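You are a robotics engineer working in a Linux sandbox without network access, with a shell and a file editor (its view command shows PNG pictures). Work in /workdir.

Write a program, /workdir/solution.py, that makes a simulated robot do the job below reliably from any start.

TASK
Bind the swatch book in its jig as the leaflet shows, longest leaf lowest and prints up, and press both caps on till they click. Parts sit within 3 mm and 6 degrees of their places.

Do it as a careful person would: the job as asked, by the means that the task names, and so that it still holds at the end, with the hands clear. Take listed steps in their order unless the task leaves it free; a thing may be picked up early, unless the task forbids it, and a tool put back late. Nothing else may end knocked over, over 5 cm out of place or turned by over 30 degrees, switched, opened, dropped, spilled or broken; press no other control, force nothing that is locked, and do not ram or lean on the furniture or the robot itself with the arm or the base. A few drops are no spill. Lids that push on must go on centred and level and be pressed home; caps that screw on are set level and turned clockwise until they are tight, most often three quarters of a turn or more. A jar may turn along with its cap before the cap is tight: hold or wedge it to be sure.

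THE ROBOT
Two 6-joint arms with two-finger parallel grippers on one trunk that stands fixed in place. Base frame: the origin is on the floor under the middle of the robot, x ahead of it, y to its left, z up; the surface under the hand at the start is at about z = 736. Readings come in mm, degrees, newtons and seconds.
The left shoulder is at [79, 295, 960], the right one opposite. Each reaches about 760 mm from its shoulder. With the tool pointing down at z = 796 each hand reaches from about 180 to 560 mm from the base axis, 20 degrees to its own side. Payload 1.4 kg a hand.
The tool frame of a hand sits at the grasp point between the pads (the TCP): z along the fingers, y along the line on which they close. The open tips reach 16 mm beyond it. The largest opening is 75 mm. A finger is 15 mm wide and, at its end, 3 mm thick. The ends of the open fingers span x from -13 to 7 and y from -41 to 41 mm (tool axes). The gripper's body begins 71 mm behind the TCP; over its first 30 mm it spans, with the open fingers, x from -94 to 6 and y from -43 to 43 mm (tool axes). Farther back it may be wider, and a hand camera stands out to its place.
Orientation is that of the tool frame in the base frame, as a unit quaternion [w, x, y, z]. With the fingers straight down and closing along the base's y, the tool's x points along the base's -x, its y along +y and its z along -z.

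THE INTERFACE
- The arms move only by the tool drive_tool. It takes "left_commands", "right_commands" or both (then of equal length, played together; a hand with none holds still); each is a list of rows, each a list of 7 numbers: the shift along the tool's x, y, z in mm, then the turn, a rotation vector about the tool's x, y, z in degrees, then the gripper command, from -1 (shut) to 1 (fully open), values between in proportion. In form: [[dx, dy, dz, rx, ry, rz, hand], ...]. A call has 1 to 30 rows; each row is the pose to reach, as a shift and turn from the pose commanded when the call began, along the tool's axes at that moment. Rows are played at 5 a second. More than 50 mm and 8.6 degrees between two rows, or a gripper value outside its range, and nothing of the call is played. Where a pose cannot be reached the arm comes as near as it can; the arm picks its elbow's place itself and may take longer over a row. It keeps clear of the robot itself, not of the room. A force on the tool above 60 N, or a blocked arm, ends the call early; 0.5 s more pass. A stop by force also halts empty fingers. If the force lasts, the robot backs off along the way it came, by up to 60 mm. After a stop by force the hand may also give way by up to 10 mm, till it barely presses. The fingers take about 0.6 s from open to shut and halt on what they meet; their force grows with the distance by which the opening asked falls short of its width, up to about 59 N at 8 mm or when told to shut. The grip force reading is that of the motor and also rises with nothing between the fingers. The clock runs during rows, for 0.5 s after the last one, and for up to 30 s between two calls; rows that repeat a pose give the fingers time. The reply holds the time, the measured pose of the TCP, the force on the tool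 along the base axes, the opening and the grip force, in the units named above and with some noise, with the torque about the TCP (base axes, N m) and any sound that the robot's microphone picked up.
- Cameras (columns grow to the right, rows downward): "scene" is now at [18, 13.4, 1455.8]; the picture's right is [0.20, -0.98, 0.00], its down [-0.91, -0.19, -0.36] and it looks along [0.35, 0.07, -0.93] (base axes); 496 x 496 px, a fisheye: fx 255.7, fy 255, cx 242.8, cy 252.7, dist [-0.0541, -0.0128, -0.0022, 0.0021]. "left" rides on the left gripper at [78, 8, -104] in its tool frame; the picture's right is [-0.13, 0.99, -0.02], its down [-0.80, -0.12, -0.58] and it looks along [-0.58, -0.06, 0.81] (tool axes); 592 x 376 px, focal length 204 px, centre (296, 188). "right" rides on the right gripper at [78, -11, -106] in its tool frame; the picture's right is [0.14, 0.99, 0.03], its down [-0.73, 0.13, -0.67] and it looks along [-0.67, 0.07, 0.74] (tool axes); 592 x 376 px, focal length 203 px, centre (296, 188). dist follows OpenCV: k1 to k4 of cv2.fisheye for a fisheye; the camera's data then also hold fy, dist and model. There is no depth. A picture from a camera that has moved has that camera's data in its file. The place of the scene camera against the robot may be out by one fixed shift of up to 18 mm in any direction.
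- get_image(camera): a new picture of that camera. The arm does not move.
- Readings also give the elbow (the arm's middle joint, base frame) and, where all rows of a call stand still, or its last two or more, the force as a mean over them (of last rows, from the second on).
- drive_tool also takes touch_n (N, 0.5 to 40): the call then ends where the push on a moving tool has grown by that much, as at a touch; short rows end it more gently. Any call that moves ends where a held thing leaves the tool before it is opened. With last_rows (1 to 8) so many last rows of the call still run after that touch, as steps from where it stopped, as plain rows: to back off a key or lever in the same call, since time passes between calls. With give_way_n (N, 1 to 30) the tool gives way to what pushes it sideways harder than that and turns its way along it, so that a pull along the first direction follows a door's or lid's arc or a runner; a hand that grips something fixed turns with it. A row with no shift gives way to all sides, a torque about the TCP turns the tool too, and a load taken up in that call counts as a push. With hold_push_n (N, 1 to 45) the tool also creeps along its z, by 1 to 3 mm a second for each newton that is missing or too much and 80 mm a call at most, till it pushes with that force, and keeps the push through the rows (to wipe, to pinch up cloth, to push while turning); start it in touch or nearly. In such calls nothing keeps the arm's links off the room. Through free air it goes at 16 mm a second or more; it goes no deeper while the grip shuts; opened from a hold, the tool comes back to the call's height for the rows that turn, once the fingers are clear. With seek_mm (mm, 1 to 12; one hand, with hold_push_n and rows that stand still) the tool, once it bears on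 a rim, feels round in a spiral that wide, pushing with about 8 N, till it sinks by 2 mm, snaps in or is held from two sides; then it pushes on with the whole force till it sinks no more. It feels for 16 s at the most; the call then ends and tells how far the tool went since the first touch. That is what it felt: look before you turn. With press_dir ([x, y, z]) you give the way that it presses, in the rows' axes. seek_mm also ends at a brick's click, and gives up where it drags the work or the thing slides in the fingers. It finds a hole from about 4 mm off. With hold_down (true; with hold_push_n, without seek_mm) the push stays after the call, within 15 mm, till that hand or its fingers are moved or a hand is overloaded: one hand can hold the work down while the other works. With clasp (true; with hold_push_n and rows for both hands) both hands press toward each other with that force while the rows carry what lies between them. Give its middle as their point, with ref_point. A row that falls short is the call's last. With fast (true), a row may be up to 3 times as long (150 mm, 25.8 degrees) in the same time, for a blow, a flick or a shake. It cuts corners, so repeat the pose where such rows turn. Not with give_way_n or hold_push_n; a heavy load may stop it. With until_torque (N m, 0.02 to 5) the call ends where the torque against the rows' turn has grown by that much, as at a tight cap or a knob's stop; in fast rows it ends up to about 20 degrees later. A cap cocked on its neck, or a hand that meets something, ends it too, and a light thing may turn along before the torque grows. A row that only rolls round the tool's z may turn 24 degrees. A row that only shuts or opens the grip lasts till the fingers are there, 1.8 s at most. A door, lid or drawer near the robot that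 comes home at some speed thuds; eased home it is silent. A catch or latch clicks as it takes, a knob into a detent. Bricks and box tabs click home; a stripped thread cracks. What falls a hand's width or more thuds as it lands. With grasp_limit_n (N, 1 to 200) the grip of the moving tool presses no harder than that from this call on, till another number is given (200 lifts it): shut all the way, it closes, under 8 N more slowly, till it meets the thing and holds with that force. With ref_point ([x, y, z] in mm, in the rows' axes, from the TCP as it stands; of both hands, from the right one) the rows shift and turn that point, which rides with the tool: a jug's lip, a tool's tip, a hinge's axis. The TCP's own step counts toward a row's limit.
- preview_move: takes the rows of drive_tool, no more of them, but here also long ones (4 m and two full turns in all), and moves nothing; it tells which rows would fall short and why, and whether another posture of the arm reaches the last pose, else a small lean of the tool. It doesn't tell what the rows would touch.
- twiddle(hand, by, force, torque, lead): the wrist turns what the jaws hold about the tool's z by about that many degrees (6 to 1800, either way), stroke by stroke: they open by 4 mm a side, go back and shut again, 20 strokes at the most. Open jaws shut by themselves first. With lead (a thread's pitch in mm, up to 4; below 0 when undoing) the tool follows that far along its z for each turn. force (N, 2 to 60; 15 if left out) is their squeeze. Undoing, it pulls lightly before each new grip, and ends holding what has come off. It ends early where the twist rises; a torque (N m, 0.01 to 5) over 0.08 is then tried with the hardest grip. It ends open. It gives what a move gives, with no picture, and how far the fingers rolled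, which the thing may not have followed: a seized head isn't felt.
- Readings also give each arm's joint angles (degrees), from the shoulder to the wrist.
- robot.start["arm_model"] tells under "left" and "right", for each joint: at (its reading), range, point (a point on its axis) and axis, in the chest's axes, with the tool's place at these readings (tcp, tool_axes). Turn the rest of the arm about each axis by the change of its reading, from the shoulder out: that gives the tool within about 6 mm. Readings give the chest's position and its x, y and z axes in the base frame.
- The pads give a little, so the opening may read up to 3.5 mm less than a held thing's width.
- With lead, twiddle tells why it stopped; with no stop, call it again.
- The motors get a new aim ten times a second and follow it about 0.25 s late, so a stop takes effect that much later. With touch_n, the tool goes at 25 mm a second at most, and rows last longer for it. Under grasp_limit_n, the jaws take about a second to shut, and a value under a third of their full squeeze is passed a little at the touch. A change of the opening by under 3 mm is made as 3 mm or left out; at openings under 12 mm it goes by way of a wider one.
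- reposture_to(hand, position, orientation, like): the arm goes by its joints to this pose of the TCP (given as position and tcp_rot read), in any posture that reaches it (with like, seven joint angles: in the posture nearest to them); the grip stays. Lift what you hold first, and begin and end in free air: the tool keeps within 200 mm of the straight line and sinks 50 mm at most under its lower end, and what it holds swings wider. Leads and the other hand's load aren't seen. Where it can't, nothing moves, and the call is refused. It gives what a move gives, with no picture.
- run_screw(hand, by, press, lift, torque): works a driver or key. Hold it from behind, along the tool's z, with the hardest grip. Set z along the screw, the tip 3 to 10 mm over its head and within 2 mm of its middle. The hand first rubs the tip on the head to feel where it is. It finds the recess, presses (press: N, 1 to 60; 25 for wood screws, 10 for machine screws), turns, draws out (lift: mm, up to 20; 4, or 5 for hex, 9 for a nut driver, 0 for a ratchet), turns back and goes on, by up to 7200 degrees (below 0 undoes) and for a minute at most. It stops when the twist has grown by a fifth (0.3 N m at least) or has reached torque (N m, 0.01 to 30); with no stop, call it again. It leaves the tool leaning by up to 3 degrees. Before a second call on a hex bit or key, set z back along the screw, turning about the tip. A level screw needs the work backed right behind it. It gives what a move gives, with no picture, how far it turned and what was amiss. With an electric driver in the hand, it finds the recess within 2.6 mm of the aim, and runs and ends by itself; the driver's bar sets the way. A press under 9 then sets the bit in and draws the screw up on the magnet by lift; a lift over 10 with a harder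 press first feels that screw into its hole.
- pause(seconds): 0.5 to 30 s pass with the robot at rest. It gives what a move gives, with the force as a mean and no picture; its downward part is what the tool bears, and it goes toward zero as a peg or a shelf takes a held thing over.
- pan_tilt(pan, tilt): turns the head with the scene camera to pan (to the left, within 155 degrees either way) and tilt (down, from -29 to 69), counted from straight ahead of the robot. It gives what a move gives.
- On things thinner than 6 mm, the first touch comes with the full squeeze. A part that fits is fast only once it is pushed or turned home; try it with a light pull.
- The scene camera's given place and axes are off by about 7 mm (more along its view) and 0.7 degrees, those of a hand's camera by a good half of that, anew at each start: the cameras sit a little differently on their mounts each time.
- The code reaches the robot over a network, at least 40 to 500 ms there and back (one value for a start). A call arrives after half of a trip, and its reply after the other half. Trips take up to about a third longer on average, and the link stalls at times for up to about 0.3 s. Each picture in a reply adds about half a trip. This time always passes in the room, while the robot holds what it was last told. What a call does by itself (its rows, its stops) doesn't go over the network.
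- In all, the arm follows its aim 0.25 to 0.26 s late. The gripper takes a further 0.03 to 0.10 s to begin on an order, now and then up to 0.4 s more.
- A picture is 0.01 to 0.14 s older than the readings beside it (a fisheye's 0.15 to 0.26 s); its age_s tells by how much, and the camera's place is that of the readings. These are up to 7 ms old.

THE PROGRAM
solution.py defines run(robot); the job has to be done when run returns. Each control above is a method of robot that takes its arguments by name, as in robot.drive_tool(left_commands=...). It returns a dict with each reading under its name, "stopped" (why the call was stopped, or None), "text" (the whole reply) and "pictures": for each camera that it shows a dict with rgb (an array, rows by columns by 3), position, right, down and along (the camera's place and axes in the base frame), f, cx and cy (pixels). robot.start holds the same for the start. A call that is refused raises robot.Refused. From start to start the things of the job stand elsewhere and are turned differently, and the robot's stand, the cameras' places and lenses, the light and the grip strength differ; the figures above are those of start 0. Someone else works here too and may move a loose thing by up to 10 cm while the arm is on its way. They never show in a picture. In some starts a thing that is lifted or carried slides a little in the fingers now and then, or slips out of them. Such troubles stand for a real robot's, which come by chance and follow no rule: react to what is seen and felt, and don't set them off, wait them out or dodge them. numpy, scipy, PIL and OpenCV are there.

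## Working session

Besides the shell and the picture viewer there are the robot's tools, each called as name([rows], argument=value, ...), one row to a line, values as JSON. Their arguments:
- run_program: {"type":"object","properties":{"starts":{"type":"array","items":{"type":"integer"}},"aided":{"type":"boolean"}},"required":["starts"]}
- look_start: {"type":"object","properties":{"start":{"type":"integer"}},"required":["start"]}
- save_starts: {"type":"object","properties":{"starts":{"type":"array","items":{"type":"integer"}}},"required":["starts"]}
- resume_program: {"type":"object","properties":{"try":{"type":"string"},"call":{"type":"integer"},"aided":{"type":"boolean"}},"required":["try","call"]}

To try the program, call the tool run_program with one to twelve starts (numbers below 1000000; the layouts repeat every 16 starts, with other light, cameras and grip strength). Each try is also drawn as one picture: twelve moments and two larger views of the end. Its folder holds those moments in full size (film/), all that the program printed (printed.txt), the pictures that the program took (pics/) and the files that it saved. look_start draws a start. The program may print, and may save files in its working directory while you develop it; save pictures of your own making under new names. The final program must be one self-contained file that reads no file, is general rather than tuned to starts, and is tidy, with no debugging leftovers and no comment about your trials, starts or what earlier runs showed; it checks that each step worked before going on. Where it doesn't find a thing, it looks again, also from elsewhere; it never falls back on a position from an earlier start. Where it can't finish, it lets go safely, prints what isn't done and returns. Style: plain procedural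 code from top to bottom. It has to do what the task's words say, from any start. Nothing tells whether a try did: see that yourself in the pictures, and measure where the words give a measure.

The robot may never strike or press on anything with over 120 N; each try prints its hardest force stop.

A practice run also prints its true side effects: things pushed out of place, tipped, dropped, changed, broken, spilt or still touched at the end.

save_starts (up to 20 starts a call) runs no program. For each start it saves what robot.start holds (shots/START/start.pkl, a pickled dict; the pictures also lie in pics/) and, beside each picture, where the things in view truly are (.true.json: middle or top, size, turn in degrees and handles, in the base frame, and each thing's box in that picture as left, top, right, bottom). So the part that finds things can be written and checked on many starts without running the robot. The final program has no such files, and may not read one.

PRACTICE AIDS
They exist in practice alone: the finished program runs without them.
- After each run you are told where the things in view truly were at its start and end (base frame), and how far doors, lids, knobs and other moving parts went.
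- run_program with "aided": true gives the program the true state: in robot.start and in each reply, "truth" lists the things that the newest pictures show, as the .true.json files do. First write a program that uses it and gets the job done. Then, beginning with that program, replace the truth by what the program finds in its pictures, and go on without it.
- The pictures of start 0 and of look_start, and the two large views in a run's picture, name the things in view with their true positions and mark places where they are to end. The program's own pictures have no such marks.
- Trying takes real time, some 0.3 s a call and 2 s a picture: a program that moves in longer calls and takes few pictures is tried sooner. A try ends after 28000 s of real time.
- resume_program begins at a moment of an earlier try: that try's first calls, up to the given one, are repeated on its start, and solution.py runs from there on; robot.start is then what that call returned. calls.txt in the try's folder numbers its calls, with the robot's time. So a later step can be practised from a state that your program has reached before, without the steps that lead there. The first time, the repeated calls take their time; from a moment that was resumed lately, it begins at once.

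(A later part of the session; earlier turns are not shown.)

run_program(starts=[5008,5009,5010,5011,5012,5013,5014,5015,5016,5017,5018,5019])

```text
start 5008: the program ran to its end; ended at 1147 s after 985 calls; force stops 0; side effects: none; picture: runs/079_start5008/film.png
truly, at the start (base frame, mm): floral swatch leaf middle [366.0, 336.0, 757.0], turned -69.0 degrees; striped swatch leaf middle [312.0, -209.0, 758.0], turned 80.0 degrees; spotted swatch leaf middle [452.0, 369.0, 753.0], turned -70.0 degrees; zigzag swatch leaf middle [281.0, 303.0, 741.0], turned -69.0 degrees; title cover middle [419.0, -199.0, 758.0], turned 99.0 degrees; post cap middle [290.0, -21.0, 744.0], turned -54.0 degrees; post cap middle [566.0, -248.0, 744.0], turned 26.0 degrees; back cover middle [381.0, 73.0, 764.0], turned -93.0 degrees; long leaf rest middle [405.0, 380.0, 745.0], turned -20.0 degrees; short leaf rest middle [377.0, -206.0, 746.0], turned -83.0 degrees; leaflet middle [716.0, 136.0, 864.0], turned -108.0 degrees
truly, at the end (base frame, mm): floral swatch leaf middle [380.0, 77.0, 754.0], turned -93.0 degrees; striped swatch leaf middle [380.0, 96.0, 758.0], turned -93.0 degrees; spotted swatch leaf middle [381.0, 115.0, 762.0], turned -94.0 degrees; zigzag swatch leaf middle [383.0, 133.0, 766.0], turned -94.0 degrees; title cover middle [384.0, 152.0, 771.0], turned -94.0 degrees; long leaf rest middle [402.0, 385.0, 745.0], turned -19.0 degrees; short leaf rest middle [377.0, -206.0, 746.0], turned -83.0 degrees
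The book is bound, and both caps have clicked.

start 5009: the program ran to its end; ended at 1439 s after 572 calls; force stops 0; side effects: none; picture: runs/079_start5009/film.png
truly, at the start (base frame, mm): floral swatch leaf middle [445.0, 367.0, 772.0], turned -82.0 degrees; striped swatch leaf middle [531.0, -214.0, 771.0], turned 94.0 degrees; spotted swatch leaf middle [536.0, 379.0, 772.0], turned -82.0 degrees; zigzag swatch leaf middle [354.0, 354.0, 772.0], turned -82.0 degrees; title cover middle [616.0, -205.0, 771.0], turned 96.0 degrees; post cap middle [529.0, 51.0, 755.0], turned 79.0 degrees; post cap middle [348.0, -33.0, 755.0], turned -95.0 degrees; long leaf rest middle [445.0, 367.0, 759.0], turned -82.0 degrees; short leaf rest middle [574.0, -211.0, 759.0], turned -86.0 degrees
truly, at the end (base frame, mm): floral swatch leaf middle [465.0, 87.0, 761.0], turned -85.0 degrees; striped swatch leaf middle [463.0, 103.0, 765.0], turned -85.0 degrees; spotted swatch leaf middle [461.0, 120.0, 769.0], turned -85.0 degrees; zigzag swatch leaf middle [459.0, 136.0, 772.0], turned -85.0 degrees; title cover middle [459.0, 153.0, 776.0], turned -85.0 degrees; post cap middle [443.0, 175.0, 785.0], turned -44.0 degrees; long leaf rest middle [445.0, 367.0, 759.0], turned -82.0 degrees
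striped leaf: not where it was expected
striped leaf: stopped in row 6 (left hand): the held thing left the tool; the commanded pose is now the measured one
The book is bound, and both caps have clicked.

start 5010: the program ran to its end; ended at 2119 s after 1712 calls; force stops 0; side effects: none; picture: runs/079_start5010/film.png
truly, at the start (base frame, mm): floral swatch leaf middle [289.0, 464.0, 757.0], turned -73.0 degrees; striped swatch leaf middle [372.0, -198.0, 759.0], turned 75.0 degrees; spotted swatch leaf middle [375.0, 490.0, 754.0], turned -72.0 degrees; zigzag swatch leaf middle [202.0, 438.0, 750.0], turned -75.0 degrees; title cover middle [465.0, -223.0, 759.0], turned 68.0 degrees; post cap middle [443.0, 72.0, 744.0], turned -15.0 degrees; post cap middle [281.0, 13.0, 744.0], turned 123.0 degrees; long leaf rest middle [346.0, 455.0, 746.0], turned -108.0 degrees; short leaf rest middle [417.0, -210.0, 747.0], turned -105.0 degrees; back cover middle [371.0, 123.0, 760.0], turned -83.0 degrees; leaflet middle [718.0, 143.0, 877.0], turned -76.0 degrees
truly, at the end (base frame, mm): floral swatch leaf middle [370.0, 126.0, 750.0], turned -83.0 degrees; striped swatch leaf middle [368.0, 143.0, 754.0], turned -83.0 degrees; spotted swatch leaf middle [367.0, 160.0, 758.0], turned -83.0 degrees; zigzag swatch leaf middle [364.0, 178.0, 762.0], turned -84.0 degrees; title cover middle [362.0, 196.0, 766.0], turned -84.0 degrees; long leaf rest middle [372.0, 461.0, 746.0], turned -114.0 degrees; short leaf rest middle [416.0, -210.0, 747.0], turned -105.0 degrees
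zigzag leaf: the grip missed
cap: not where it was expected
The book is bound, and both caps have clicked.

start 5011: the program ran to its end; ended at 1270 s after 813 calls; force stops 0; side effects: none; picture: runs/079_start5011/film.png
truly, at the start (base frame, mm): floral swatch leaf middle [348.0, 452.0, 769.0], turned -90.0 degrees; striped swatch leaf middle [431.0, -168.0, 766.0], turned 96.0 degrees; spotted swatch leaf middle [441.0, 451.0, 769.0], turned -90.0 degrees; zigzag swatch leaf middle [255.0, 456.0, 769.0], turned -112.0 degrees; title cover middle [507.0, -180.0, 766.0], turned 77.0 degrees; post cap middle [336.0, -68.0, 752.0], turned -131.0 degrees; post cap middle [501.0, -87.0, 752.0], turned 106.0 degrees; long leaf rest middle [348.0, 452.0, 756.0], turned -90.0 degrees; back cover middle [415.0, 135.0, 768.0], turned -83.0 degrees; short leaf rest middle [466.0, -172.0, 755.0], turned -103.0 degrees
truly, at the end (base frame, mm): floral swatch leaf middle [414.0, 137.0, 758.0], turned -83.0 degrees; striped swatch leaf middle [412.0, 154.0, 762.0], turned -84.0 degrees; spotted swatch leaf middle [410.0, 170.0, 766.0], turned -84.0 degrees; zigzag swatch leaf middle [408.0, 188.0, 770.0], turned -83.0 degrees; title cover middle [406.0, 204.0, 774.0], turned -83.0 degrees; long leaf rest middle [352.0, 447.0, 756.0], turned -90.0 degrees
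The book is bound, and both caps have clicked.

start 5012: the program ran to its end; ended at 1439 s after 586 calls; force stops 0; side effects: none; picture: runs/079_start5012/film.png
truly, at the start (base frame, mm): floral swatch leaf middle [495.0, 236.0, 767.0], turned -95.0 degrees; striped swatch leaf middle [393.0, -297.0, 768.0], turned 93.0 degrees; spotted swatch leaf middle [590.0, 228.0, 767.0], turned -95.0 degrees; zigzag swatch leaf middle [394.0, 226.0, 767.0], turned -91.0 degrees; title cover middle [482.0, -295.0, 768.0], turned -87.0 degrees; post cap middle [417.0, -444.0, 752.0], turned 65.0 degrees; post cap middle [551.0, -132.0, 752.0], turned -157.0 degrees; short leaf rest middle [439.0, -295.0, 755.0], turned -87.0 degrees; long leaf rest middle [495.0, 236.0, 755.0], turned -95.0 degrees; back cover middle [488.0, -7.0, 772.0], turned -91.0 degrees
truly, at the end (base frame, mm): floral swatch leaf middle [488.0, -4.0, 762.0], turned -91.0 degrees; striped swatch leaf middle [488.0, 13.0, 766.0], turned -91.0 degrees; spotted swatch leaf middle [490.0, 31.0, 770.0], turned -90.0 degrees; zigzag swatch leaf middle [490.0, 50.0, 774.0], turned -89.0 degrees; title cover middle [490.0, 67.0, 778.0], turned -89.0 degrees; post cap middle [504.0, 92.0, 788.0], turned 114.0 degrees; post cap middle [475.0, 93.0, 788.0], turned 62.0 degrees; short leaf rest middle [439.0, -295.0, 755.0], turned -87.0 degrees; long leaf rest middle [499.0, 236.0, 755.0], turned -95.0 degrees
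The book is bound, and both caps have clicked.

start 5013: the program ran to its end; ended at 1454 s after 1000 calls; force stops 0; side effects: none; picture: runs/079_start5013/film.png
truly, at the start (base frame, mm): floral swatch leaf middle [328.0, 395.0, 759.0], turned -92.0 degrees; striped swatch leaf middle [291.0, -244.0, 758.0], turned 78.0 degrees; spotted swatch leaf middle [424.0, 392.0, 759.0], turned -92.0 degrees; zigzag swatch leaf middle [234.0, 398.0, 759.0], turned -110.0 degrees; title cover middle [374.0, -262.0, 758.0], turned 90.0 degrees; post cap middle [619.0, -208.0, 743.0], turned -4.0 degrees; post cap middle [529.0, 33.0, 743.0], turned -134.0 degrees; back cover middle [390.0, 52.0, 759.0], turned -85.0 degrees; long leaf rest middle [328.0, 395.0, 747.0], turned -92.0 degrees; short leaf rest middle [334.0, -253.0, 746.0], turned -102.0 degrees; leaflet middle [685.0, 116.0, 870.0], turned -90.0 degrees
truly, at the end (base frame, mm): floral swatch leaf middle [389.0, 54.0, 749.0], turned -85.0 degrees; striped swatch leaf middle [387.0, 72.0, 753.0], turned -85.0 degrees; spotted swatch leaf middle [386.0, 89.0, 757.0], turned -85.0 degrees; zigzag swatch leaf middle [384.0, 106.0, 761.0], turned -85.0 degrees; title cover middle [383.0, 123.0, 765.0], turned -85.0 degrees; long leaf rest middle [330.0, 394.0, 747.0], turned -91.0 degrees; short leaf rest middle [331.0, -257.0, 746.0], turned -101.0 degrees
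cap: not where it was expected
The book is bound, and both caps have clicked.

start 5014: the program ran to its end; ended at 1386 s after 620 calls; force stops 0; side effects: none; picture: runs/079_start5014/film.png
truly, at the start (base frame, mm): floral swatch leaf middle [433.0, 346.0, 755.0], turned -106.0 degrees; striped swatch leaf middle [360.0, -192.0, 755.0], turned 97.0 degrees; spotted swatch leaf middle [519.0, 321.0, 755.0], turned -106.0 degrees; zigzag swatch leaf middle [336.0, 392.0, 755.0], turned -121.0 degrees; title cover middle [471.0, -172.0, 755.0], turned -88.0 degrees; post cap middle [398.0, -63.0, 741.0], turned -162.0 degrees; post cap middle [493.0, -291.0, 741.0], turned -6.0 degrees; back cover middle [452.0, 66.0, 757.0], turned -85.0 degrees; long leaf rest middle [433.0, 346.0, 743.0], turned -106.0 degrees; leaflet middle [661.0, 12.0, 863.0], turned -74.0 degrees; short leaf rest middle [423.0, -173.0, 743.0], turned -85.0 degrees
truly, at the end (base frame, mm): floral swatch leaf middle [450.0, 69.0, 747.0], turned -85.0 degrees; striped swatch leaf middle [448.0, 87.0, 751.0], turned -85.0 degrees; spotted swatch leaf middle [447.0, 104.0, 755.0], turned -85.0 degrees; zigzag swatch leaf middle [446.0, 121.0, 759.0], turned -85.0 degrees; title cover middle [444.0, 138.0, 763.0], turned -85.0 degrees; long leaf rest middle [437.0, 347.0, 743.0], turned -105.0 degrees; short leaf rest middle [423.0, -173.0, 743.0], turned -85.0 degrees
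The book is bound, and both caps have clicked.

start 5015: the program ran to its end; ended at 1357 s after 646 calls; force stops 0; side effects: none; picture: runs/079_start5015/film.png
truly, at the start (base frame, mm): floral swatch leaf middle [390.0, 205.0, 753.0], turned -84.0 degrees; striped swatch leaf middle [365.0, -394.0, 754.0], turned 124.0 degrees; spotted swatch leaf middle [476.0, 214.0, 753.0], turned -84.0 degrees; zigzag swatch leaf middle [327.0, 161.0, 753.0], turned -75.0 degrees; title cover middle [451.0, -346.0, 754.0], turned 125.0 degrees; post cap middle [361.0, -201.0, 739.0], turned -78.0 degrees; post cap middle [610.0, -286.0, 739.0], turned 99.0 degrees; short leaf rest middle [414.0, -375.0, 742.0], turned -54.0 degrees; long leaf rest middle [408.0, 185.0, 741.0], turned -74.0 degrees
truly, at the end (base frame, mm): floral swatch leaf middle [432.0, -61.0, 745.0], turned -86.0 degrees; striped swatch leaf middle [431.0, -45.0, 748.0], turned -86.0 degrees; spotted swatch leaf middle [430.0, -28.0, 752.0], turned -87.0 degrees; zigzag swatch leaf middle [429.0, -12.0, 756.0], turned -87.0 degrees; title cover middle [428.0, 4.0, 759.0], turned -87.0 degrees; post cap middle [414.0, 26.0, 769.0], turned -147.0 degrees; post cap middle [440.0, 28.0, 769.0], turned 141.0 degrees; short leaf rest middle [414.0, -369.0, 742.0], turned -54.0 degrees; long leaf rest middle [415.0, 187.0, 741.0], turned -75.0 degrees
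The book is bound, and both caps have clicked.

start 5016: the program ran to its end; ended at 1544 s after 617 calls; force stops 0; side effects: none; picture: runs/079_start5016/film.png
truly, at the start (base frame, mm): floral swatch leaf middle [493.0, 255.0, 761.0], turned -102.0 degrees; striped swatch leaf middle [477.0, -331.0, 760.0], turned 72.0 degrees; spotted swatch leaf middle [577.0, 237.0, 761.0], turned -102.0 degrees; zigzag swatch leaf middle [409.0, 274.0, 761.0], turned -102.0 degrees; title cover middle [556.0, -381.0, 760.0], turned -131.0 degrees; post cap middle [582.0, -497.0, 745.0], turned -155.0 degrees; post cap middle [548.0, -194.0, 745.0], turned -3.0 degrees; short leaf rest middle [519.0, -355.0, 748.0], turned -126.0 degrees; long leaf rest middle [493.0, 255.0, 748.0], turned -102.0 degrees
truly, at the end (base frame, mm): floral swatch leaf middle [472.0, -57.0, 751.0], turned -88.0 degrees; striped swatch leaf middle [471.0, -40.0, 755.0], turned -88.0 degrees; spotted swatch leaf middle [470.0, -24.0, 758.0], turned -88.0 degrees; zigzag swatch leaf middle [470.0, -7.0, 762.0], turned -88.0 degrees; title cover middle [469.0, 10.0, 766.0], turned -88.0 degrees; post cap middle [482.0, 34.0, 776.0], turned -125.0 degrees; post cap middle [455.0, 33.0, 776.0], turned 6.0 degrees; short leaf rest middle [515.0, -354.0, 748.0], turned -127.0 degrees; long leaf rest middle [493.0, 255.0, 748.0], turned -102.0 degrees
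spotted leaf: the fingers did not get into place
cap: not where it was expected
The book is bound, and both caps have clicked.

start 5017: the program ran to its end; ended at 1449 s after 1004 calls; force stops 0; side effects: none; picture: runs/079_start5017/film.png
truly, at the start (base frame, mm): floral swatch leaf middle [360.0, 281.0, 754.0], turned -57.0 degrees; striped swatch leaf middle [311.0, -235.0, 751.0], turned 85.0 degrees; spotted swatch leaf middle [430.0, 328.0, 754.0], turned -57.0 degrees; zigzag swatch leaf middle [290.0, 235.0, 754.0], turned -57.0 degrees; title cover middle [400.0, -227.0, 751.0], turned 83.0 degrees; post cap middle [373.0, -375.0, 738.0], turned -60.0 degrees; post cap middle [324.0, -109.0, 738.0], turned 158.0 degrees; long leaf rest middle [360.0, 281.0, 741.0], turned -57.0 degrees; back cover middle [402.0, 30.0, 754.0], turned -85.0 degrees; short leaf rest middle [360.0, -219.0, 740.0], turned -103.0 degrees; leaflet middle [694.0, 113.0, 855.0], turned -76.0 degrees
truly, at the end (base frame, mm): floral swatch leaf middle [401.0, 31.0, 744.0], turned -85.0 degrees; striped swatch leaf middle [400.0, 49.0, 748.0], turned -85.0 degrees; spotted swatch leaf middle [399.0, 67.0, 752.0], turned -85.0 degrees; zigzag swatch leaf middle [398.0, 85.0, 756.0], turned -85.0 degrees; title cover middle [396.0, 102.0, 760.0], turned -85.0 degrees; post cap middle [408.0, 128.0, 770.0], turned -98.0 degrees; post cap middle [380.0, 125.0, 770.0], turned 98.0 degrees; long leaf rest middle [360.0, 281.0, 741.0], turned -57.0 degrees; short leaf rest middle [359.0, -226.0, 740.0], turned -101.0 degrees
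cap: the arm fell short
The book is bound, and both caps have clicked.

start 5018: the program ran to its end; ended at 2066 s after 3082 calls; force stops 0; side effects: none; picture: runs/079_start5018/film.png
truly, at the start (base frame, mm): floral swatch leaf middle [404.0, 260.0, 763.0], turned -105.0 degrees; striped swatch leaf middle [267.0, -261.0, 760.0], turned 75.0 degrees; spotted swatch leaf middle [489.0, 237.0, 763.0], turned -105.0 degrees; zigzag swatch leaf middle [315.0, 298.0, 763.0], turned -115.0 degrees; title cover middle [357.0, -260.0, 760.0], turned 86.0 degrees; post cap middle [446.0, -360.0, 747.0], turned -155.0 degrees; post cap middle [528.0, -385.0, 747.0], turned 172.0 degrees; short leaf rest middle [312.0, -248.0, 749.0], turned -106.0 degrees; back cover middle [386.0, -25.0, 763.0], turned -96.0 degrees; long leaf rest middle [404.0, 260.0, 750.0], turned -105.0 degrees; leaflet middle [683.0, 15.0, 878.0], turned -104.0 degrees
truly, at the end (base frame, mm): floral swatch leaf middle [386.0, -24.0, 753.0], turned -96.0 degrees; striped swatch leaf middle [168.0, -301.0, 758.0], turned 92.0 degrees; spotted swatch leaf middle [489.0, 237.0, 763.0], turned -105.0 degrees; zigzag swatch leaf middle [315.0, 298.0, 763.0], turned -115.0 degrees; title cover middle [298.0, -295.0, 760.0], turned 88.0 degrees; post cap middle [446.0, -360.0, 747.0], turned -155.0 degrees; post cap middle [528.0, -385.0, 747.0], turned 172.0 degrees; short leaf rest middle [253.0, -284.0, 749.0], turned -104.0 degrees; long leaf rest middle [404.0, 260.0, 750.0], turned -105.0 degrees
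striped leaf: not where it was expected
striped leaf: out of reach
striped leaf: out of reach
striped leaf: out of reach
striped leaf: out of reach
striped leaf: out of reach
striped leaf: out of reach
striped leaf: out of reach
striped leaf: out of reach
striped leaf: out of reach
striped leaf: out of reach
striped leaf: out of reach
striped leaf: out of reach
striped leaf: out of reach
striped leaf: out of reach
Stopped: the striped leaf could not be bound. Not in place: striped leaf, spotted leaf, zigzag leaf, title cover, a cap, a cap.

start 5019: the program ran to its end; ended at 1595 s after 632 calls; force stops 0; side effects: none; picture: runs/079_start5019/film.png
truly, at the start (base frame, mm): floral swatch leaf middle [490.0, 263.0, 771.0], turned -67.0 degrees; striped swatch leaf middle [450.0, -300.0, 771.0], turned 111.0 degrees; spotted swatch leaf middle [572.0, 298.0, 771.0], turned -67.0 degrees; zigzag swatch leaf middle [394.0, 239.0, 771.0], turned -80.0 degrees; title cover middle [539.0, -267.0, 771.0], turned -56.0 degrees; post cap middle [351.0, 10.0, 756.0], turned -2.0 degrees; post cap middle [754.0, -247.0, 756.0], turned 69.0 degrees; short leaf rest middle [494.0, -284.0, 759.0], turned -69.0 degrees; long leaf rest middle [490.0, 263.0, 759.0], turned -67.0 degrees
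truly, at the end (base frame, mm): floral swatch leaf middle [484.0, 1.0, 766.0], turned -97.0 degrees; striped swatch leaf middle [486.0, 19.0, 770.0], turned -97.0 degrees; spotted swatch leaf middle [487.0, 38.0, 774.0], turned -98.0 degrees; zigzag swatch leaf middle [491.0, 56.0, 779.0], turned -98.0 degrees; title cover middle [493.0, 75.0, 783.0], turned -98.0 degrees; post cap middle [482.0, 102.0, 793.0], turned -18.0 degrees; post cap middle [511.0, 98.0, 793.0], turned -102.0 degrees; short leaf rest middle [494.0, -284.0, 759.0], turned -69.0 degrees; long leaf rest middle [490.0, 263.0, 759.0], turned -67.0 degrees
The book is bound, and both caps have clicked.
```

View /workdir/runs/079_start5018/film.png

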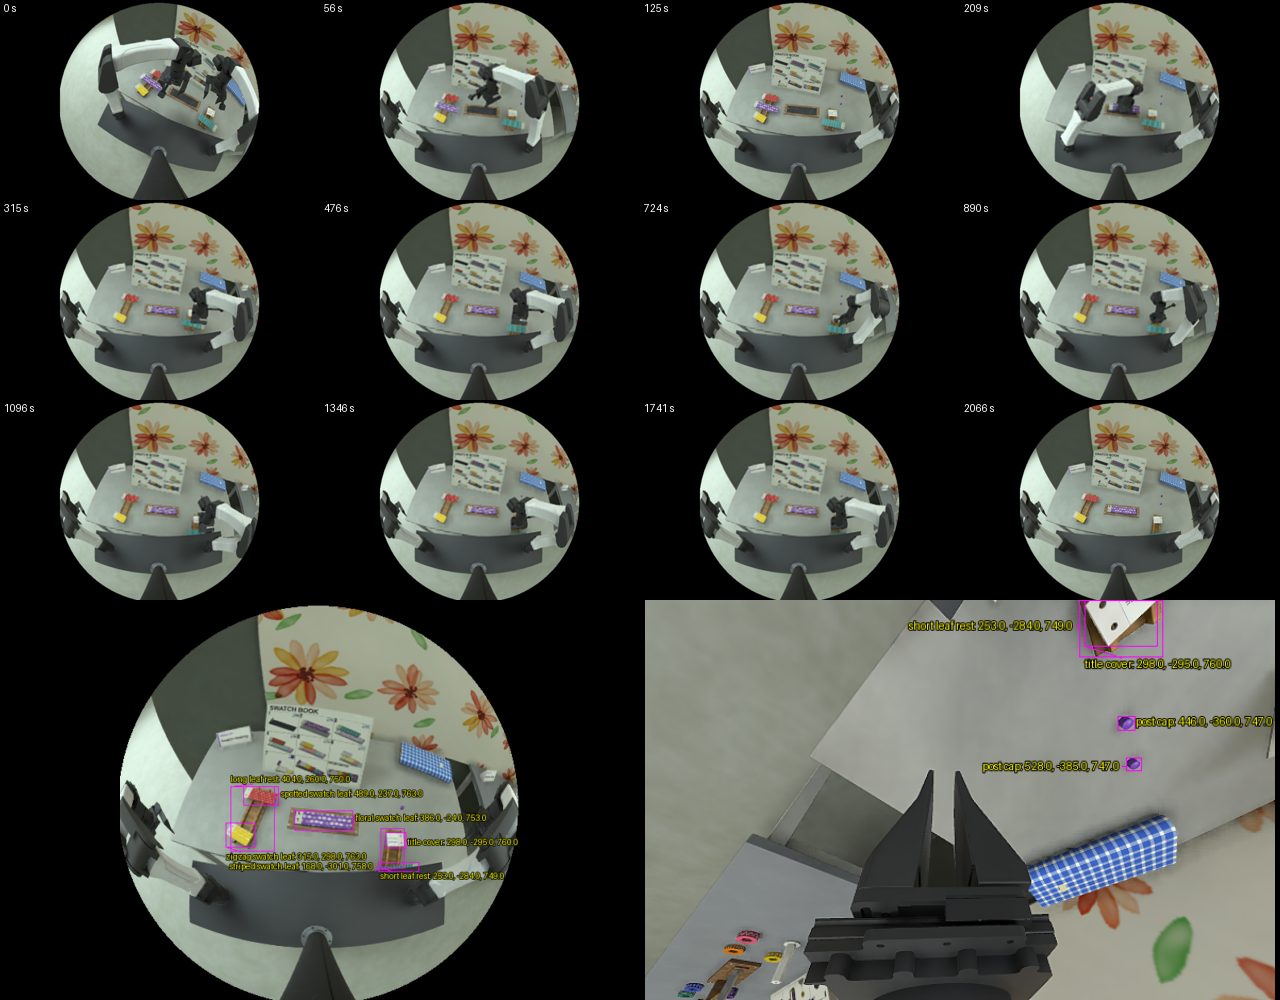

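```bash
cd /workdir && sed -n 1,305p dev/leaves.py
```

```text
# ---------------------------------------------------------------- the leaves

BITE = 0.7  # how far the fingertips are to reach below a leaf
RAIL = 27.0  # a rest's rails lie this far from the middle of a leaf on it


def leaf_guesses(job, name, last):
    """Where a leaf may lie, likeliest first. Wood about it speaks for its rest."""
    if last is not None:
        yield last
    middle = middle_of(job, name)
    boxes = leaf_boxes(name, job["size"]) + [("wood", middle[0] - 45, middle[0] + 45, -60, 60, 0.4)]
    found = match(survey(job), boxes, job["table"] + 18, (FRONT, 720), (-580, 580), range(0, 360, 4), count=25)
    found = cheapest((doubt(job, put(T, middle), 590) - score, T) for score, T in found)[:5]
    say('scene', name, [(round(float(-cost), 2), T[:2, 3].round()) for cost, T in found])  #D
    yield from (T for cost, T in found if cost < found[0][0] + 0.35)


def find_leaf(job, name, last):
    """Pose of a leaf, and the view that shows it."""
    for guess in leaf_guesses(job, name, last):
        middle = put(guess, middle_of(job, name))
        arm = nearest_arm(job, middle)
        for height in 100, 60:
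            view = look_down(job, arm, middle, heading_of(guess), height, 30 + middle_of(job, name)[0])
            place, quality = spot_leaf(view, name, job["size"], middle, 60)
            say('found', name, quality, six(place))  #D
            if quality > 0.7:
                return place, view
        job["searched"].append(middle)
    raise Setback("not found")


def leaf_grips(job, name):
    """(cost, tool pose in the leaf's frame, whether the camera then looks down through the holes), cheapest first."""
    middle, grips = -middle_of(job, name)[0], []
    stations = [(back, 0) for back in (20, 30, 40, 50, middle) if back < 2 * middle]
    stations += [(middle, roll) for roll in (4, -4, 8, -8)]
    for (back, roll), turn, pitch in itertools.product(stations, (0, 180), range(-30, 31, 5)):
        depth = BITE + job["size"] * (THICK + HALF * np.sin(np.radians(abs(roll))))
        cost = max(back - 40, (40 - back) * middle / 35) / 10 + abs(pitch - 9) / 5 + abs(roll) + turn / 30
        sees_holes = turn == roll == 0 and pitch >= -10 and back <= 50
        grips.append((cost, tool_at((-back, 0, -depth), turn, pitch, roll), sees_holes))
    return cheapest(grips)


def blindness(job, arm, hover, grip):
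    """The cost of not seeing the far corners of the jig past a leaf that hovers at this pose in the jig's frame."""
    camera = grip @ arm["mount"]
    rays = put(inv(hover), END) - camera[:3, 3]
    crossings = camera[:3, 3] - rays * camera[2, 3] / rays[:, 2:]
    past_leaf = (abs(crossings[:, :2]) > job["size"] * np.array([HEAD, HALF]) + 6).any(1)
    return 2 * sum(~(past_leaf & shows_end(arm["lens"], inv(hover @ camera) @ pose((4, 0, 0))))) ** 2


def binding_grips(job, name):
    """(cost, arm, grip, tilt of the leaf about its length) with which the leaf can be brought over the posts."""
    ways = []
    for arm, (cost, grip, sees_holes) in itertools.product(job["arms"], leaf_grips(job, name)):
        choices = []
        for tilt in range(-10, 11, 2):
            hover = tips(job) @ pose((0, 0, HOVER + THICK), (tilt, 0, 0))
            if sees_holes and reaches(arm, job["jig"] @ seat(job, name) @ pose(turn=(tilt, 0, 0)) @ grip, 3.5):
                extra = abs(tilt) / 1.5 + strain(arm, job["jig"] @ hover @ grip) + blindness(job, arm, hover, grip)
                choices.append((cost + extra, arm, grip, tilt))
        ways += cheapest(choices)[:1]
    return cheapest(ways)


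def lies_low(job, place):
    return place[2, 3] < job["table"] + 13


def on_book(job, T):
    return (abs(put(inv(job["jig"]) @ T, (0, 0, TIP))[:2]) < (BOARD_X, BOARD_Y)).all()


def sidestep(job, view, place, grip):
    """(cost, shift across the leaf) that keeps the open fingers off what stands beside a leaf on the table."""
    return min((abs(y) / 2 + crowding(job, view, place @ pose((0, y, 0)) @ grip, HALF * job["size"]), y)
               for y in (0, 2, -2, 4, -4))


def hindrance(job, arm, name, place, view, grip):
    """Extra cost of a grip: on a flat top a slanted finger gets little hold, and on a rest the rails are in its way."""
    cost = shunned(job, place @ grip) + strain(arm, place @ grip) * 0.8
    if lies_low(job, place) or on_book(job, place @ grip):
        cost += 0.6 * (heel(grip) + 3 * HALF * abs(grip[2, 1])) ** 2
        return cost + (sidestep(job, view, place, grip)[0] if lies_low(job, place) else 0)
    from_middle = abs(put(grip, TIP_CORNERS.mean(0)) - middle_of(job, name))[0]
    return cost + 3 * (abs(from_middle - RAIL * job["size"]) < 15)


def rated(job, name, place, view, ways):
    """Of ways (cost, arm, grip, ...), those that will do for the leaf where it lies, cheapest first."""
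    ways = [(hindrance(job, arm, name, place, view, grip), cost, arm, grip, *more)
            for cost, arm, grip, *more in ways if works_at(arm, place @ grip)]
    return cheapest((extra + cost, *way) for extra, cost, *way in ways if extra < 17)


def leaf_picks(job, name, place, view):
    grips = [(cost, arm, grip) for cost, grip, _ in leaf_grips(job, name) for arm in job["arms"]]
    return rated(job, name, place, view, grips)


def plan_leaf(job, name, place, view):
    """(arm, grip, tilt, spot): the leaf goes onto the posts with that tilt, or else to a spot for a new grip."""
    binding = binding_grips(job, name)
    direct = rated(job, name, place, view, binding)
    ways = first(1, ((*way, None) for way in direct if unhindered(way[1], place @ way[2])))
    if binding and (not ways or ways[0][0] > binding[0][0] + 7):
        picks = first(40, (pick for pick in leaf_picks(job, name, place, view) if unhindered(pick[1], place @ pick[2])))
        relays, binding = [], cheapest((cost + 0.6 * heel(way[1]) ** 2, *way) for cost, *way in binding)
        for extra, spot in picks and bare_spots(job, outline_of(job, name, THICK), range(-45, 46, 15)):
            onward = first(1, (way for way in binding if reaches(way[1], spot @ way[2], 7)))
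            fitting = first(1, (pick for pick in picks if onward and works_at(pick[1], spot @ pick[2])))
            relays += [(4 + extra + pick[0] + way[0], spot, pick, way) for pick in fitting for way in onward]
        ways += first(1, ((cost, *pick[1:], 0, spot) for cost, spot, pick, way in cheapest(relays)
                          if unhindered(pick[1], spot @ pick[2]) and unhindered(way[1], spot @ way[2])))
    return cheapest(ways)[0][1:] if ways else None


def see_leaf(job, view, name, guess, least, held=False):
    """Pose of a leaf near a guess. That may stem from the other arm, so a loose leaf is sought to its sides, too."""
    for aside, enough in [(0, least)] + [(15, 0.75), (-15, 0.75)] * (not held):
        seen, quality = leaf_near(view, name, job["size"], inv(view["pose"]) @ guess @ pose((0, aside, 0)), held)
        if quality >= enough:
            return view["pose"] @ seen
        say('leaf quality', aside, quality)  #D
    raise Setback("not where it was expected")


def leaf_tracker(job, arm, name, grip, least=0.6):
    """A function that tells by the hand's camera where a tool pose lies that is given in the leaf's frame."""
    return lambda T: see_leaf(job, look(job, arm), name, T @ inv(grip), least) @ grip


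def purchases(job, view, T, near, resting):
    """(cost, fingertips' place, run-up) for a push along x from a leaf's middle T: behind its edge, or on top of it."""
    behind = 0 if resting else occupied(job, view, T, -near - np.arange(5, 25), range(-10, 11))
    back = put(levelled(T), (-15, 0, 0)) - T[:3, 3]
    return [(min(behind, 15 + behind / 3), put(T, (-near, 0, -6 if resting else -3.5 - 10 * abs(T[2, 1]))) + back, 10),
            (15 + 40 * norm(T[2, :2]), put(T, (near - 14, 0, -10)), 0)]


def pushes(job, name, place, view):
    """(cost, fingertips' place, heading, distance) of pushes after which a leaf may be gripped.

    On a rest it goes along the rails. On the table it should meet nothing and stay near the jig; pushed at its end, it
    can veer away from what it lies against."""
    resting, middle = not lies_low(job, place) and place[2, 2] > 0.995, middle_of(job, name)
    halves = job["size"] * np.array([LEAVES[name][0] / 2, HALF])
    hide(view["tinted"], pixels(view, put(inv(view["pose"]) @ place, outline_of(job, name, 0))), 4)
    moves = [(90, 0, 30), (270, 0, 30)]
    if not resting or on_book(job, place @ pose(middle)):
        moves += [(turn, 0, 50) for turn in (0, 90, 180, 270)]
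    if not resting:
        moves += itertools.product((0, 180), (25, -25), [70])
    for turn, veer, distance in moves:
        T = place @ pose(middle, turn * UP)
        near, wide = halves[::-1] if turn % 180 else halves
        way = levelled(T) @ pose(turn=veer * UP)
        goal = pose(distance * way[:3, 0]) @ levelled(place)
        if put(goal, middle)[0] < FRONT - 25:
            continue
        cost = next((cost for cost, arm, grip in leaf_picks(job, name, goal, view) if unhindered(arm, goal @ grip)), 45)
        if not resting:
            before, after = (abs(put(inv(job["jig"]) @ X, middle)[1]) for X in (place, goal))
            cost += 2 * occupied(job, view, way, near + np.arange(5, distance), np.arange(-wide, wide))
            cost += max(0, after - max(before, 120)) / 2
        if veer:
            cost += 6 + 2 * occupied(job, view, T, np.arange(-near, near), np.sign(veer) * (wide + np.arange(5, 20)))
        for extra, point, run_up in purchases(job, view, T, near, resting):
            repeats = sum(norm((put(other, TIP * UP) - point)[:2]) < 10 for other in job["tried"])
            say('pushes', turn, veer, distance, cost, extra, repeats)  #D
            yield cost + extra + 14 * repeats, point, heading_of(way), distance + run_up


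def out_of_sight(arm, T, points):
    """The share of the points that lie outside the picture of the hand's camera, with the tool at T."""
    uv = pixels(arm["lens"], put(inv(T @ arm["mount"]), points))
    return (abs(uv / [arm["lens"]["cx"], arm["lens"]["cy"]] - 1) > 0.95).any(1).mean()


def push_leaf(job, name, place, view):
    """Shift a leaf that can't be gripped where it lies with the shut fingers. Returns its new place."""
    arm, marks, choices = nearest_arm(job, place[:3, 3]), put(place, np.r_[outline_of(job, name, 0), PAIR]), []
    for cost, point, heading, distance in pushes(job, name, place, view):
        shift = put(pose(turn=heading * UP), (distance, 0, 0))
        for turn, pitch, roll in itertools.product(range(0, 360, 30), range(-30, 31, 15), range(-50, 51, 10)):
            T = tool_at(point, heading + turn, pitch, roll)
            extra = abs(turn % 180 - 90) / 30 + abs(pitch) / 8 + abs(roll) / 20
            extra += 12 * out_of_sight(arm, raised(T, 22), marks) + 30 * (not works_at(arm, pose(shift) @ T))
            choices.append((cost + extra, T, shift))
    arm, T, shift = best_reach(job, choices, np.eye(4))
    T = raised(T, heel(T))
    say('push', six(T), shift, out_of_sight(arm, raised(T, 22), marks), works_at(arm, pose(shift) @ T))  #D
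    shove(job, arm, T, leaf_tracker(job, arm, name, inv(place) @ T, 0.45), shift)
    return pose(shift) @ place


def gauge(job, arm):
    """Pinch a leaf, whose width tells the size of the set."""
    job["widths"].append(pinch(arm, 2 * HALF * job["size"], 25))
    set_size(job, np.median(job["widths"]) / (2 * HALF))


def take_leaf(job, arm, name, place, view, grip):
    """Pick a leaf up by its long edges. Distances in pictures go by the set's size, which a first grip gauges."""
    job["tried"].append(place @ grip)
    floor, extra, slack, aside = BITE + heel(grip), 0.5, 1.5, 0
    if lies_low(job, place):
        grip, floor, extra, aside = raised(grip, floor), 0.5, 2.5, sidestep(job, view, place, grip)[1]
    elif on_book(job, place @ grip):
        grip, floor, slack = raised(grip, floor + 0.6), 0, 0.6
    aim = pose((0, aside, 0)) @ grip
    see = leaf_tracker(job, arm, name, aim)
    grip_to(arm, 2 * HALF * job["size"] + 14)
    go(job, arm, raised(place @ aim, 45))
    T = see(place @ aim)
    say('take', arm['hand'], six(aim), LOG[-1]['q'], six(T @ inv(aim)))  #D
    if not job["widths"]:
        close_in(arm, raised(T, -2), leaf_tracker(job, arm, name, raised(aim, -2)), 2.3, floor + 5)
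        gauge(job, arm)
        let_go(arm, 15)
        T = see(T)
    close_in(arm, T, see, slack, floor, extra)
    gauge(job, arm)
    lift(arm, inv(grip))
    see_held_leaf(job, arm, name)
    say('held', six(grip @ arm['held']))  #D


def see_held_leaf(job, arm, name):
    """A view in which the held leaf is measured anew and then masked out."""
    view = look(job, arm)
    place = see_leaf(job, view, name, tool(arm) @ arm["held"], 0.5, held=True)
    arm["held"] = inv(tool(arm)) @ place
    hide(view["clear"], pixels(view, put(inv(view["pose"]) @ place, outline_of(job, name, THICK / 2))), 4)
    return view


def thread_leaf(job, arm, name, tilt):
    """Lower the held leaf over the posts, square it, and let go of it with the fingers just clear of the stack."""
    def see(_):
        see_jig(job, arm, see_held_leaf(job, arm, name))
        T = arm["jig"] @ goal @ inv(arm["held"])
        say(' down', above(arm, T))  #D
        return raised(T, above(arm, T))

    lead_on(job, arm, pose((0, 0, THICK + abs(tilt) / 8 - 0.5), (tilt, 0, 0)), lambda: see_held_leaf(job, arm, name))
    below = max(0, -put(inv(arm["held"]), TIP_CORNERS)[:, 2].min() - THICK)
    height = min(seat(job, name)[2, 3] + 2.5 + below + abs(tilt) / 2, tips(job)[2, 3] - 3)
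    goal = pose((*job["home"][:2], height), (0, 0, job["home"][2])) @ pose(turn=(tilt, 0, 0))
    move(arm, arm["jig"] @ goal @ inv(arm["held"]))
    take_aim(arm, None, see, 1.2, 2)
    let_go(arm)


def is_bound(job, name):
    """Whether the leaf lies flat on the stack with its holes round the posts."""
    for view in views_of_posts(job):
        seen, quality = leaf_near(view, name, job["size"], view["jig"] @ seat(job, name))
        off = inv(view["jig"] @ seat(job, name)) @ seen
        say('bound', name, quality, six(off), job["size"])  #D
        if quality > 0.6 and norm(off[:2, 3]) < 13 and abs(off[2, 3]) < 7 and norm(turn_of(off)) < 5:
            job["leaves"] += 1
            shift_book(job, *(inv(view["jig"]) @ seen)[:2, 3])
            see_tips(job, view, 3)
            return True
    return False


def bind_leaf(job, name):
    """Step by step: push a leaf clear or pass it on as needed, lower it over the posts, and see that it is there."""
    job.update(tried=[], searched=[], jostled=False)
    place, fumbles = None, 0
    for _ in range(20):
        try:
            place = free_hands(job, place)
            find_book(job)
            place, view = find_leaf(job, name, place)
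            if norm((place - job["jig"] @ seat(job, name))[:2, 3]) < 10 and is_bound(job, name):
                return
            plan = plan_leaf(job, name, place, view) if fumbles < 2 else None
            fumbles = 0 if plan is None else fumbles + 1
            if plan is None:
                place = push_leaf(job, name, place, view)
                continue
            arm, grip, tilt, spot = plan
            take_leaf(job, arm, name, place, view, grip)
            fumbles = 0
            if spot is not None:
                put_down(job, arm, spot)
                place = spot
                continue
            thread_leaf(job, arm, name, tilt)
            place = job["jig"] @ seat(job, name)
            if is_bound(job, name):
                return
        except Setback as setback:
            say('SETBACK', setback)  #D
            print(f"{name}: {setback}")
    raise Setback(f"the {name} could not be bound")
```

```bash
cd /workdir && cat dev/sheet.py; ls runs/079_start5018 runs/079_start5018/film; ls runs/079_start5018/pics | wc -l; grep -v preview runs/079_start5018/calls.txt | cut -c1-110 | sed -n 95,190p
```

```text
# sheet.py RUN n n n ... : whole pictures by number
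import cv2,numpy as np,sys,glob
ims=[]
for n in sys.argv[2:]:
    f=glob.glob(f'/workdir/runs/{sys.argv[1]}/pics/{int(n):03d}_*.png')[0]; im=cv2.imread(f)
    im=cv2.resize(im[:300,66:526] if im.shape[1]>500 else im[100:300,95:402],(460,300)); cv2.putText(im,f.split('/')[-1][:-4],(3,14),0,0.5,(0,255,255),1); ims.append(im)
while len(ims)%3: ims.append(0*ims[0])
cv2.imwrite('/workdir/pics/a.png',np.vstack([np.hstack(ims[i:i+3]) for i in range(0,len(ims),3)]))
runs/079_start5018:
calls.txt
film
film.png
pics
printed.txt
solution.py

runs/079_start5018/film:
00_0s.png
01_56s.png
02_125s.png
03_209s.png
04_315s.png
05_476s.png
06_724s.png
07_890s.png
08_1096s.png
09_1346s.png
10_1741s.png
11_2066s.png
116
98 266.4 s drive_tool
99 269.3 s drive_tool
100 269.8 s get_image
221 340.6 s drive_tool
222 345.0 s drive_tool
223 346.3 s drive_tool
224 346.9 s get_image
231 352.4 s drive_tool
232 359.6 s drive_tool
233 363.4 s drive_tool
234 363.9 s get_image
235 366.4 s drive_tool
236 368.8 s drive_tool
237 369.3 s get_image
238 372.6 s drive_tool
239 373.2 s get_image
240 375.7 s drive_tool
241 378.2 s drive_tool
242 378.6 s get_image
243 380.7 s drive_tool
244 382.5 s drive_tool
245 383.0 s get_image
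246 386.3 s drive_tool
247 386.9 s get_image
248 389.9 s drive_tool
249 392.3 s drive_tool
250 392.8 s get_image
251 394.9 s drive_tool
252 397.9 s drive_tool
253 398.5 s get_image
257 407.6 s drive_tool
258 408.1 s get_image
493 534.4 s drive_tool
494 541.4 s drive_tool
495 545.8 s drive_tool
496 546.4 s get_image
497 549.1 s drive_tool
498 551.5 s drive_tool
499 552.0 s get_image
500 555.4 s drive_tool
501 558.0 s drive_tool
502 560.9 s drive_tool
503 562.5 s drive_tool
504 565.5 s drive_tool
508 574.2 s drive_tool
509 578.2 s drive_tool
510 578.7 s get_image
733 698.5 s drive_tool
734 705.5 s drive_tool
735 711.9 s drive_tool
736 712.5 s get_image
737 715.2 s drive_tool
738 717.7 s drive_tool
739 718.2 s get_image
740 721.5 s drive_tool
741 724.4 s drive_tool
742 727.2 s drive_tool
743 728.9 s drive_tool
744 731.9 s drive_tool
748 740.6 s drive_tool
749 745.9 s drive_tool
750 746.4 s get_image
1005 882.9 s drive_tool
1006 889.5 s drive_tool
1007 890.1 s get_image
1008 892.8 s drive_tool
1009 895.2 s drive_tool
1010 895.7 s get_image
1011 899.0 s drive_tool
1012 901.9 s drive_tool
1013 904.7 s drive_tool
1014 906.7 s drive_tool
1015 909.8 s drive_tool
1033 924.7 s drive_tool
1034 925.3 s get_image
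1228 1029.8 s drive_tool
1229 1036.9 s drive_tool
1230 1040.6 s drive_tool
1231 1041.0 s get_image
1232 1043.8 s drive_tool
1233 1046.2 s drive_tool
1234 1046.7 s get_image
1235 1048.8 s drive_tool
1236 1051.9 s drive_tool
1237 1054.6 s drive_tool
1238 1057.4 s drive_tool
1239 1059.0 s drive_tool
1240 1062.0 s drive_tool
1244 1070.7 s drive_tool
1245 1072.7 s drive_tool
1246 1073.2 s get_image
1529 1224.5 s drive_tool
1530 1231.3 s drive_tool
1531 1231.8 s get_image
1532 1234.5 s drive_tool
1533 1236.9 s drive_tool
```

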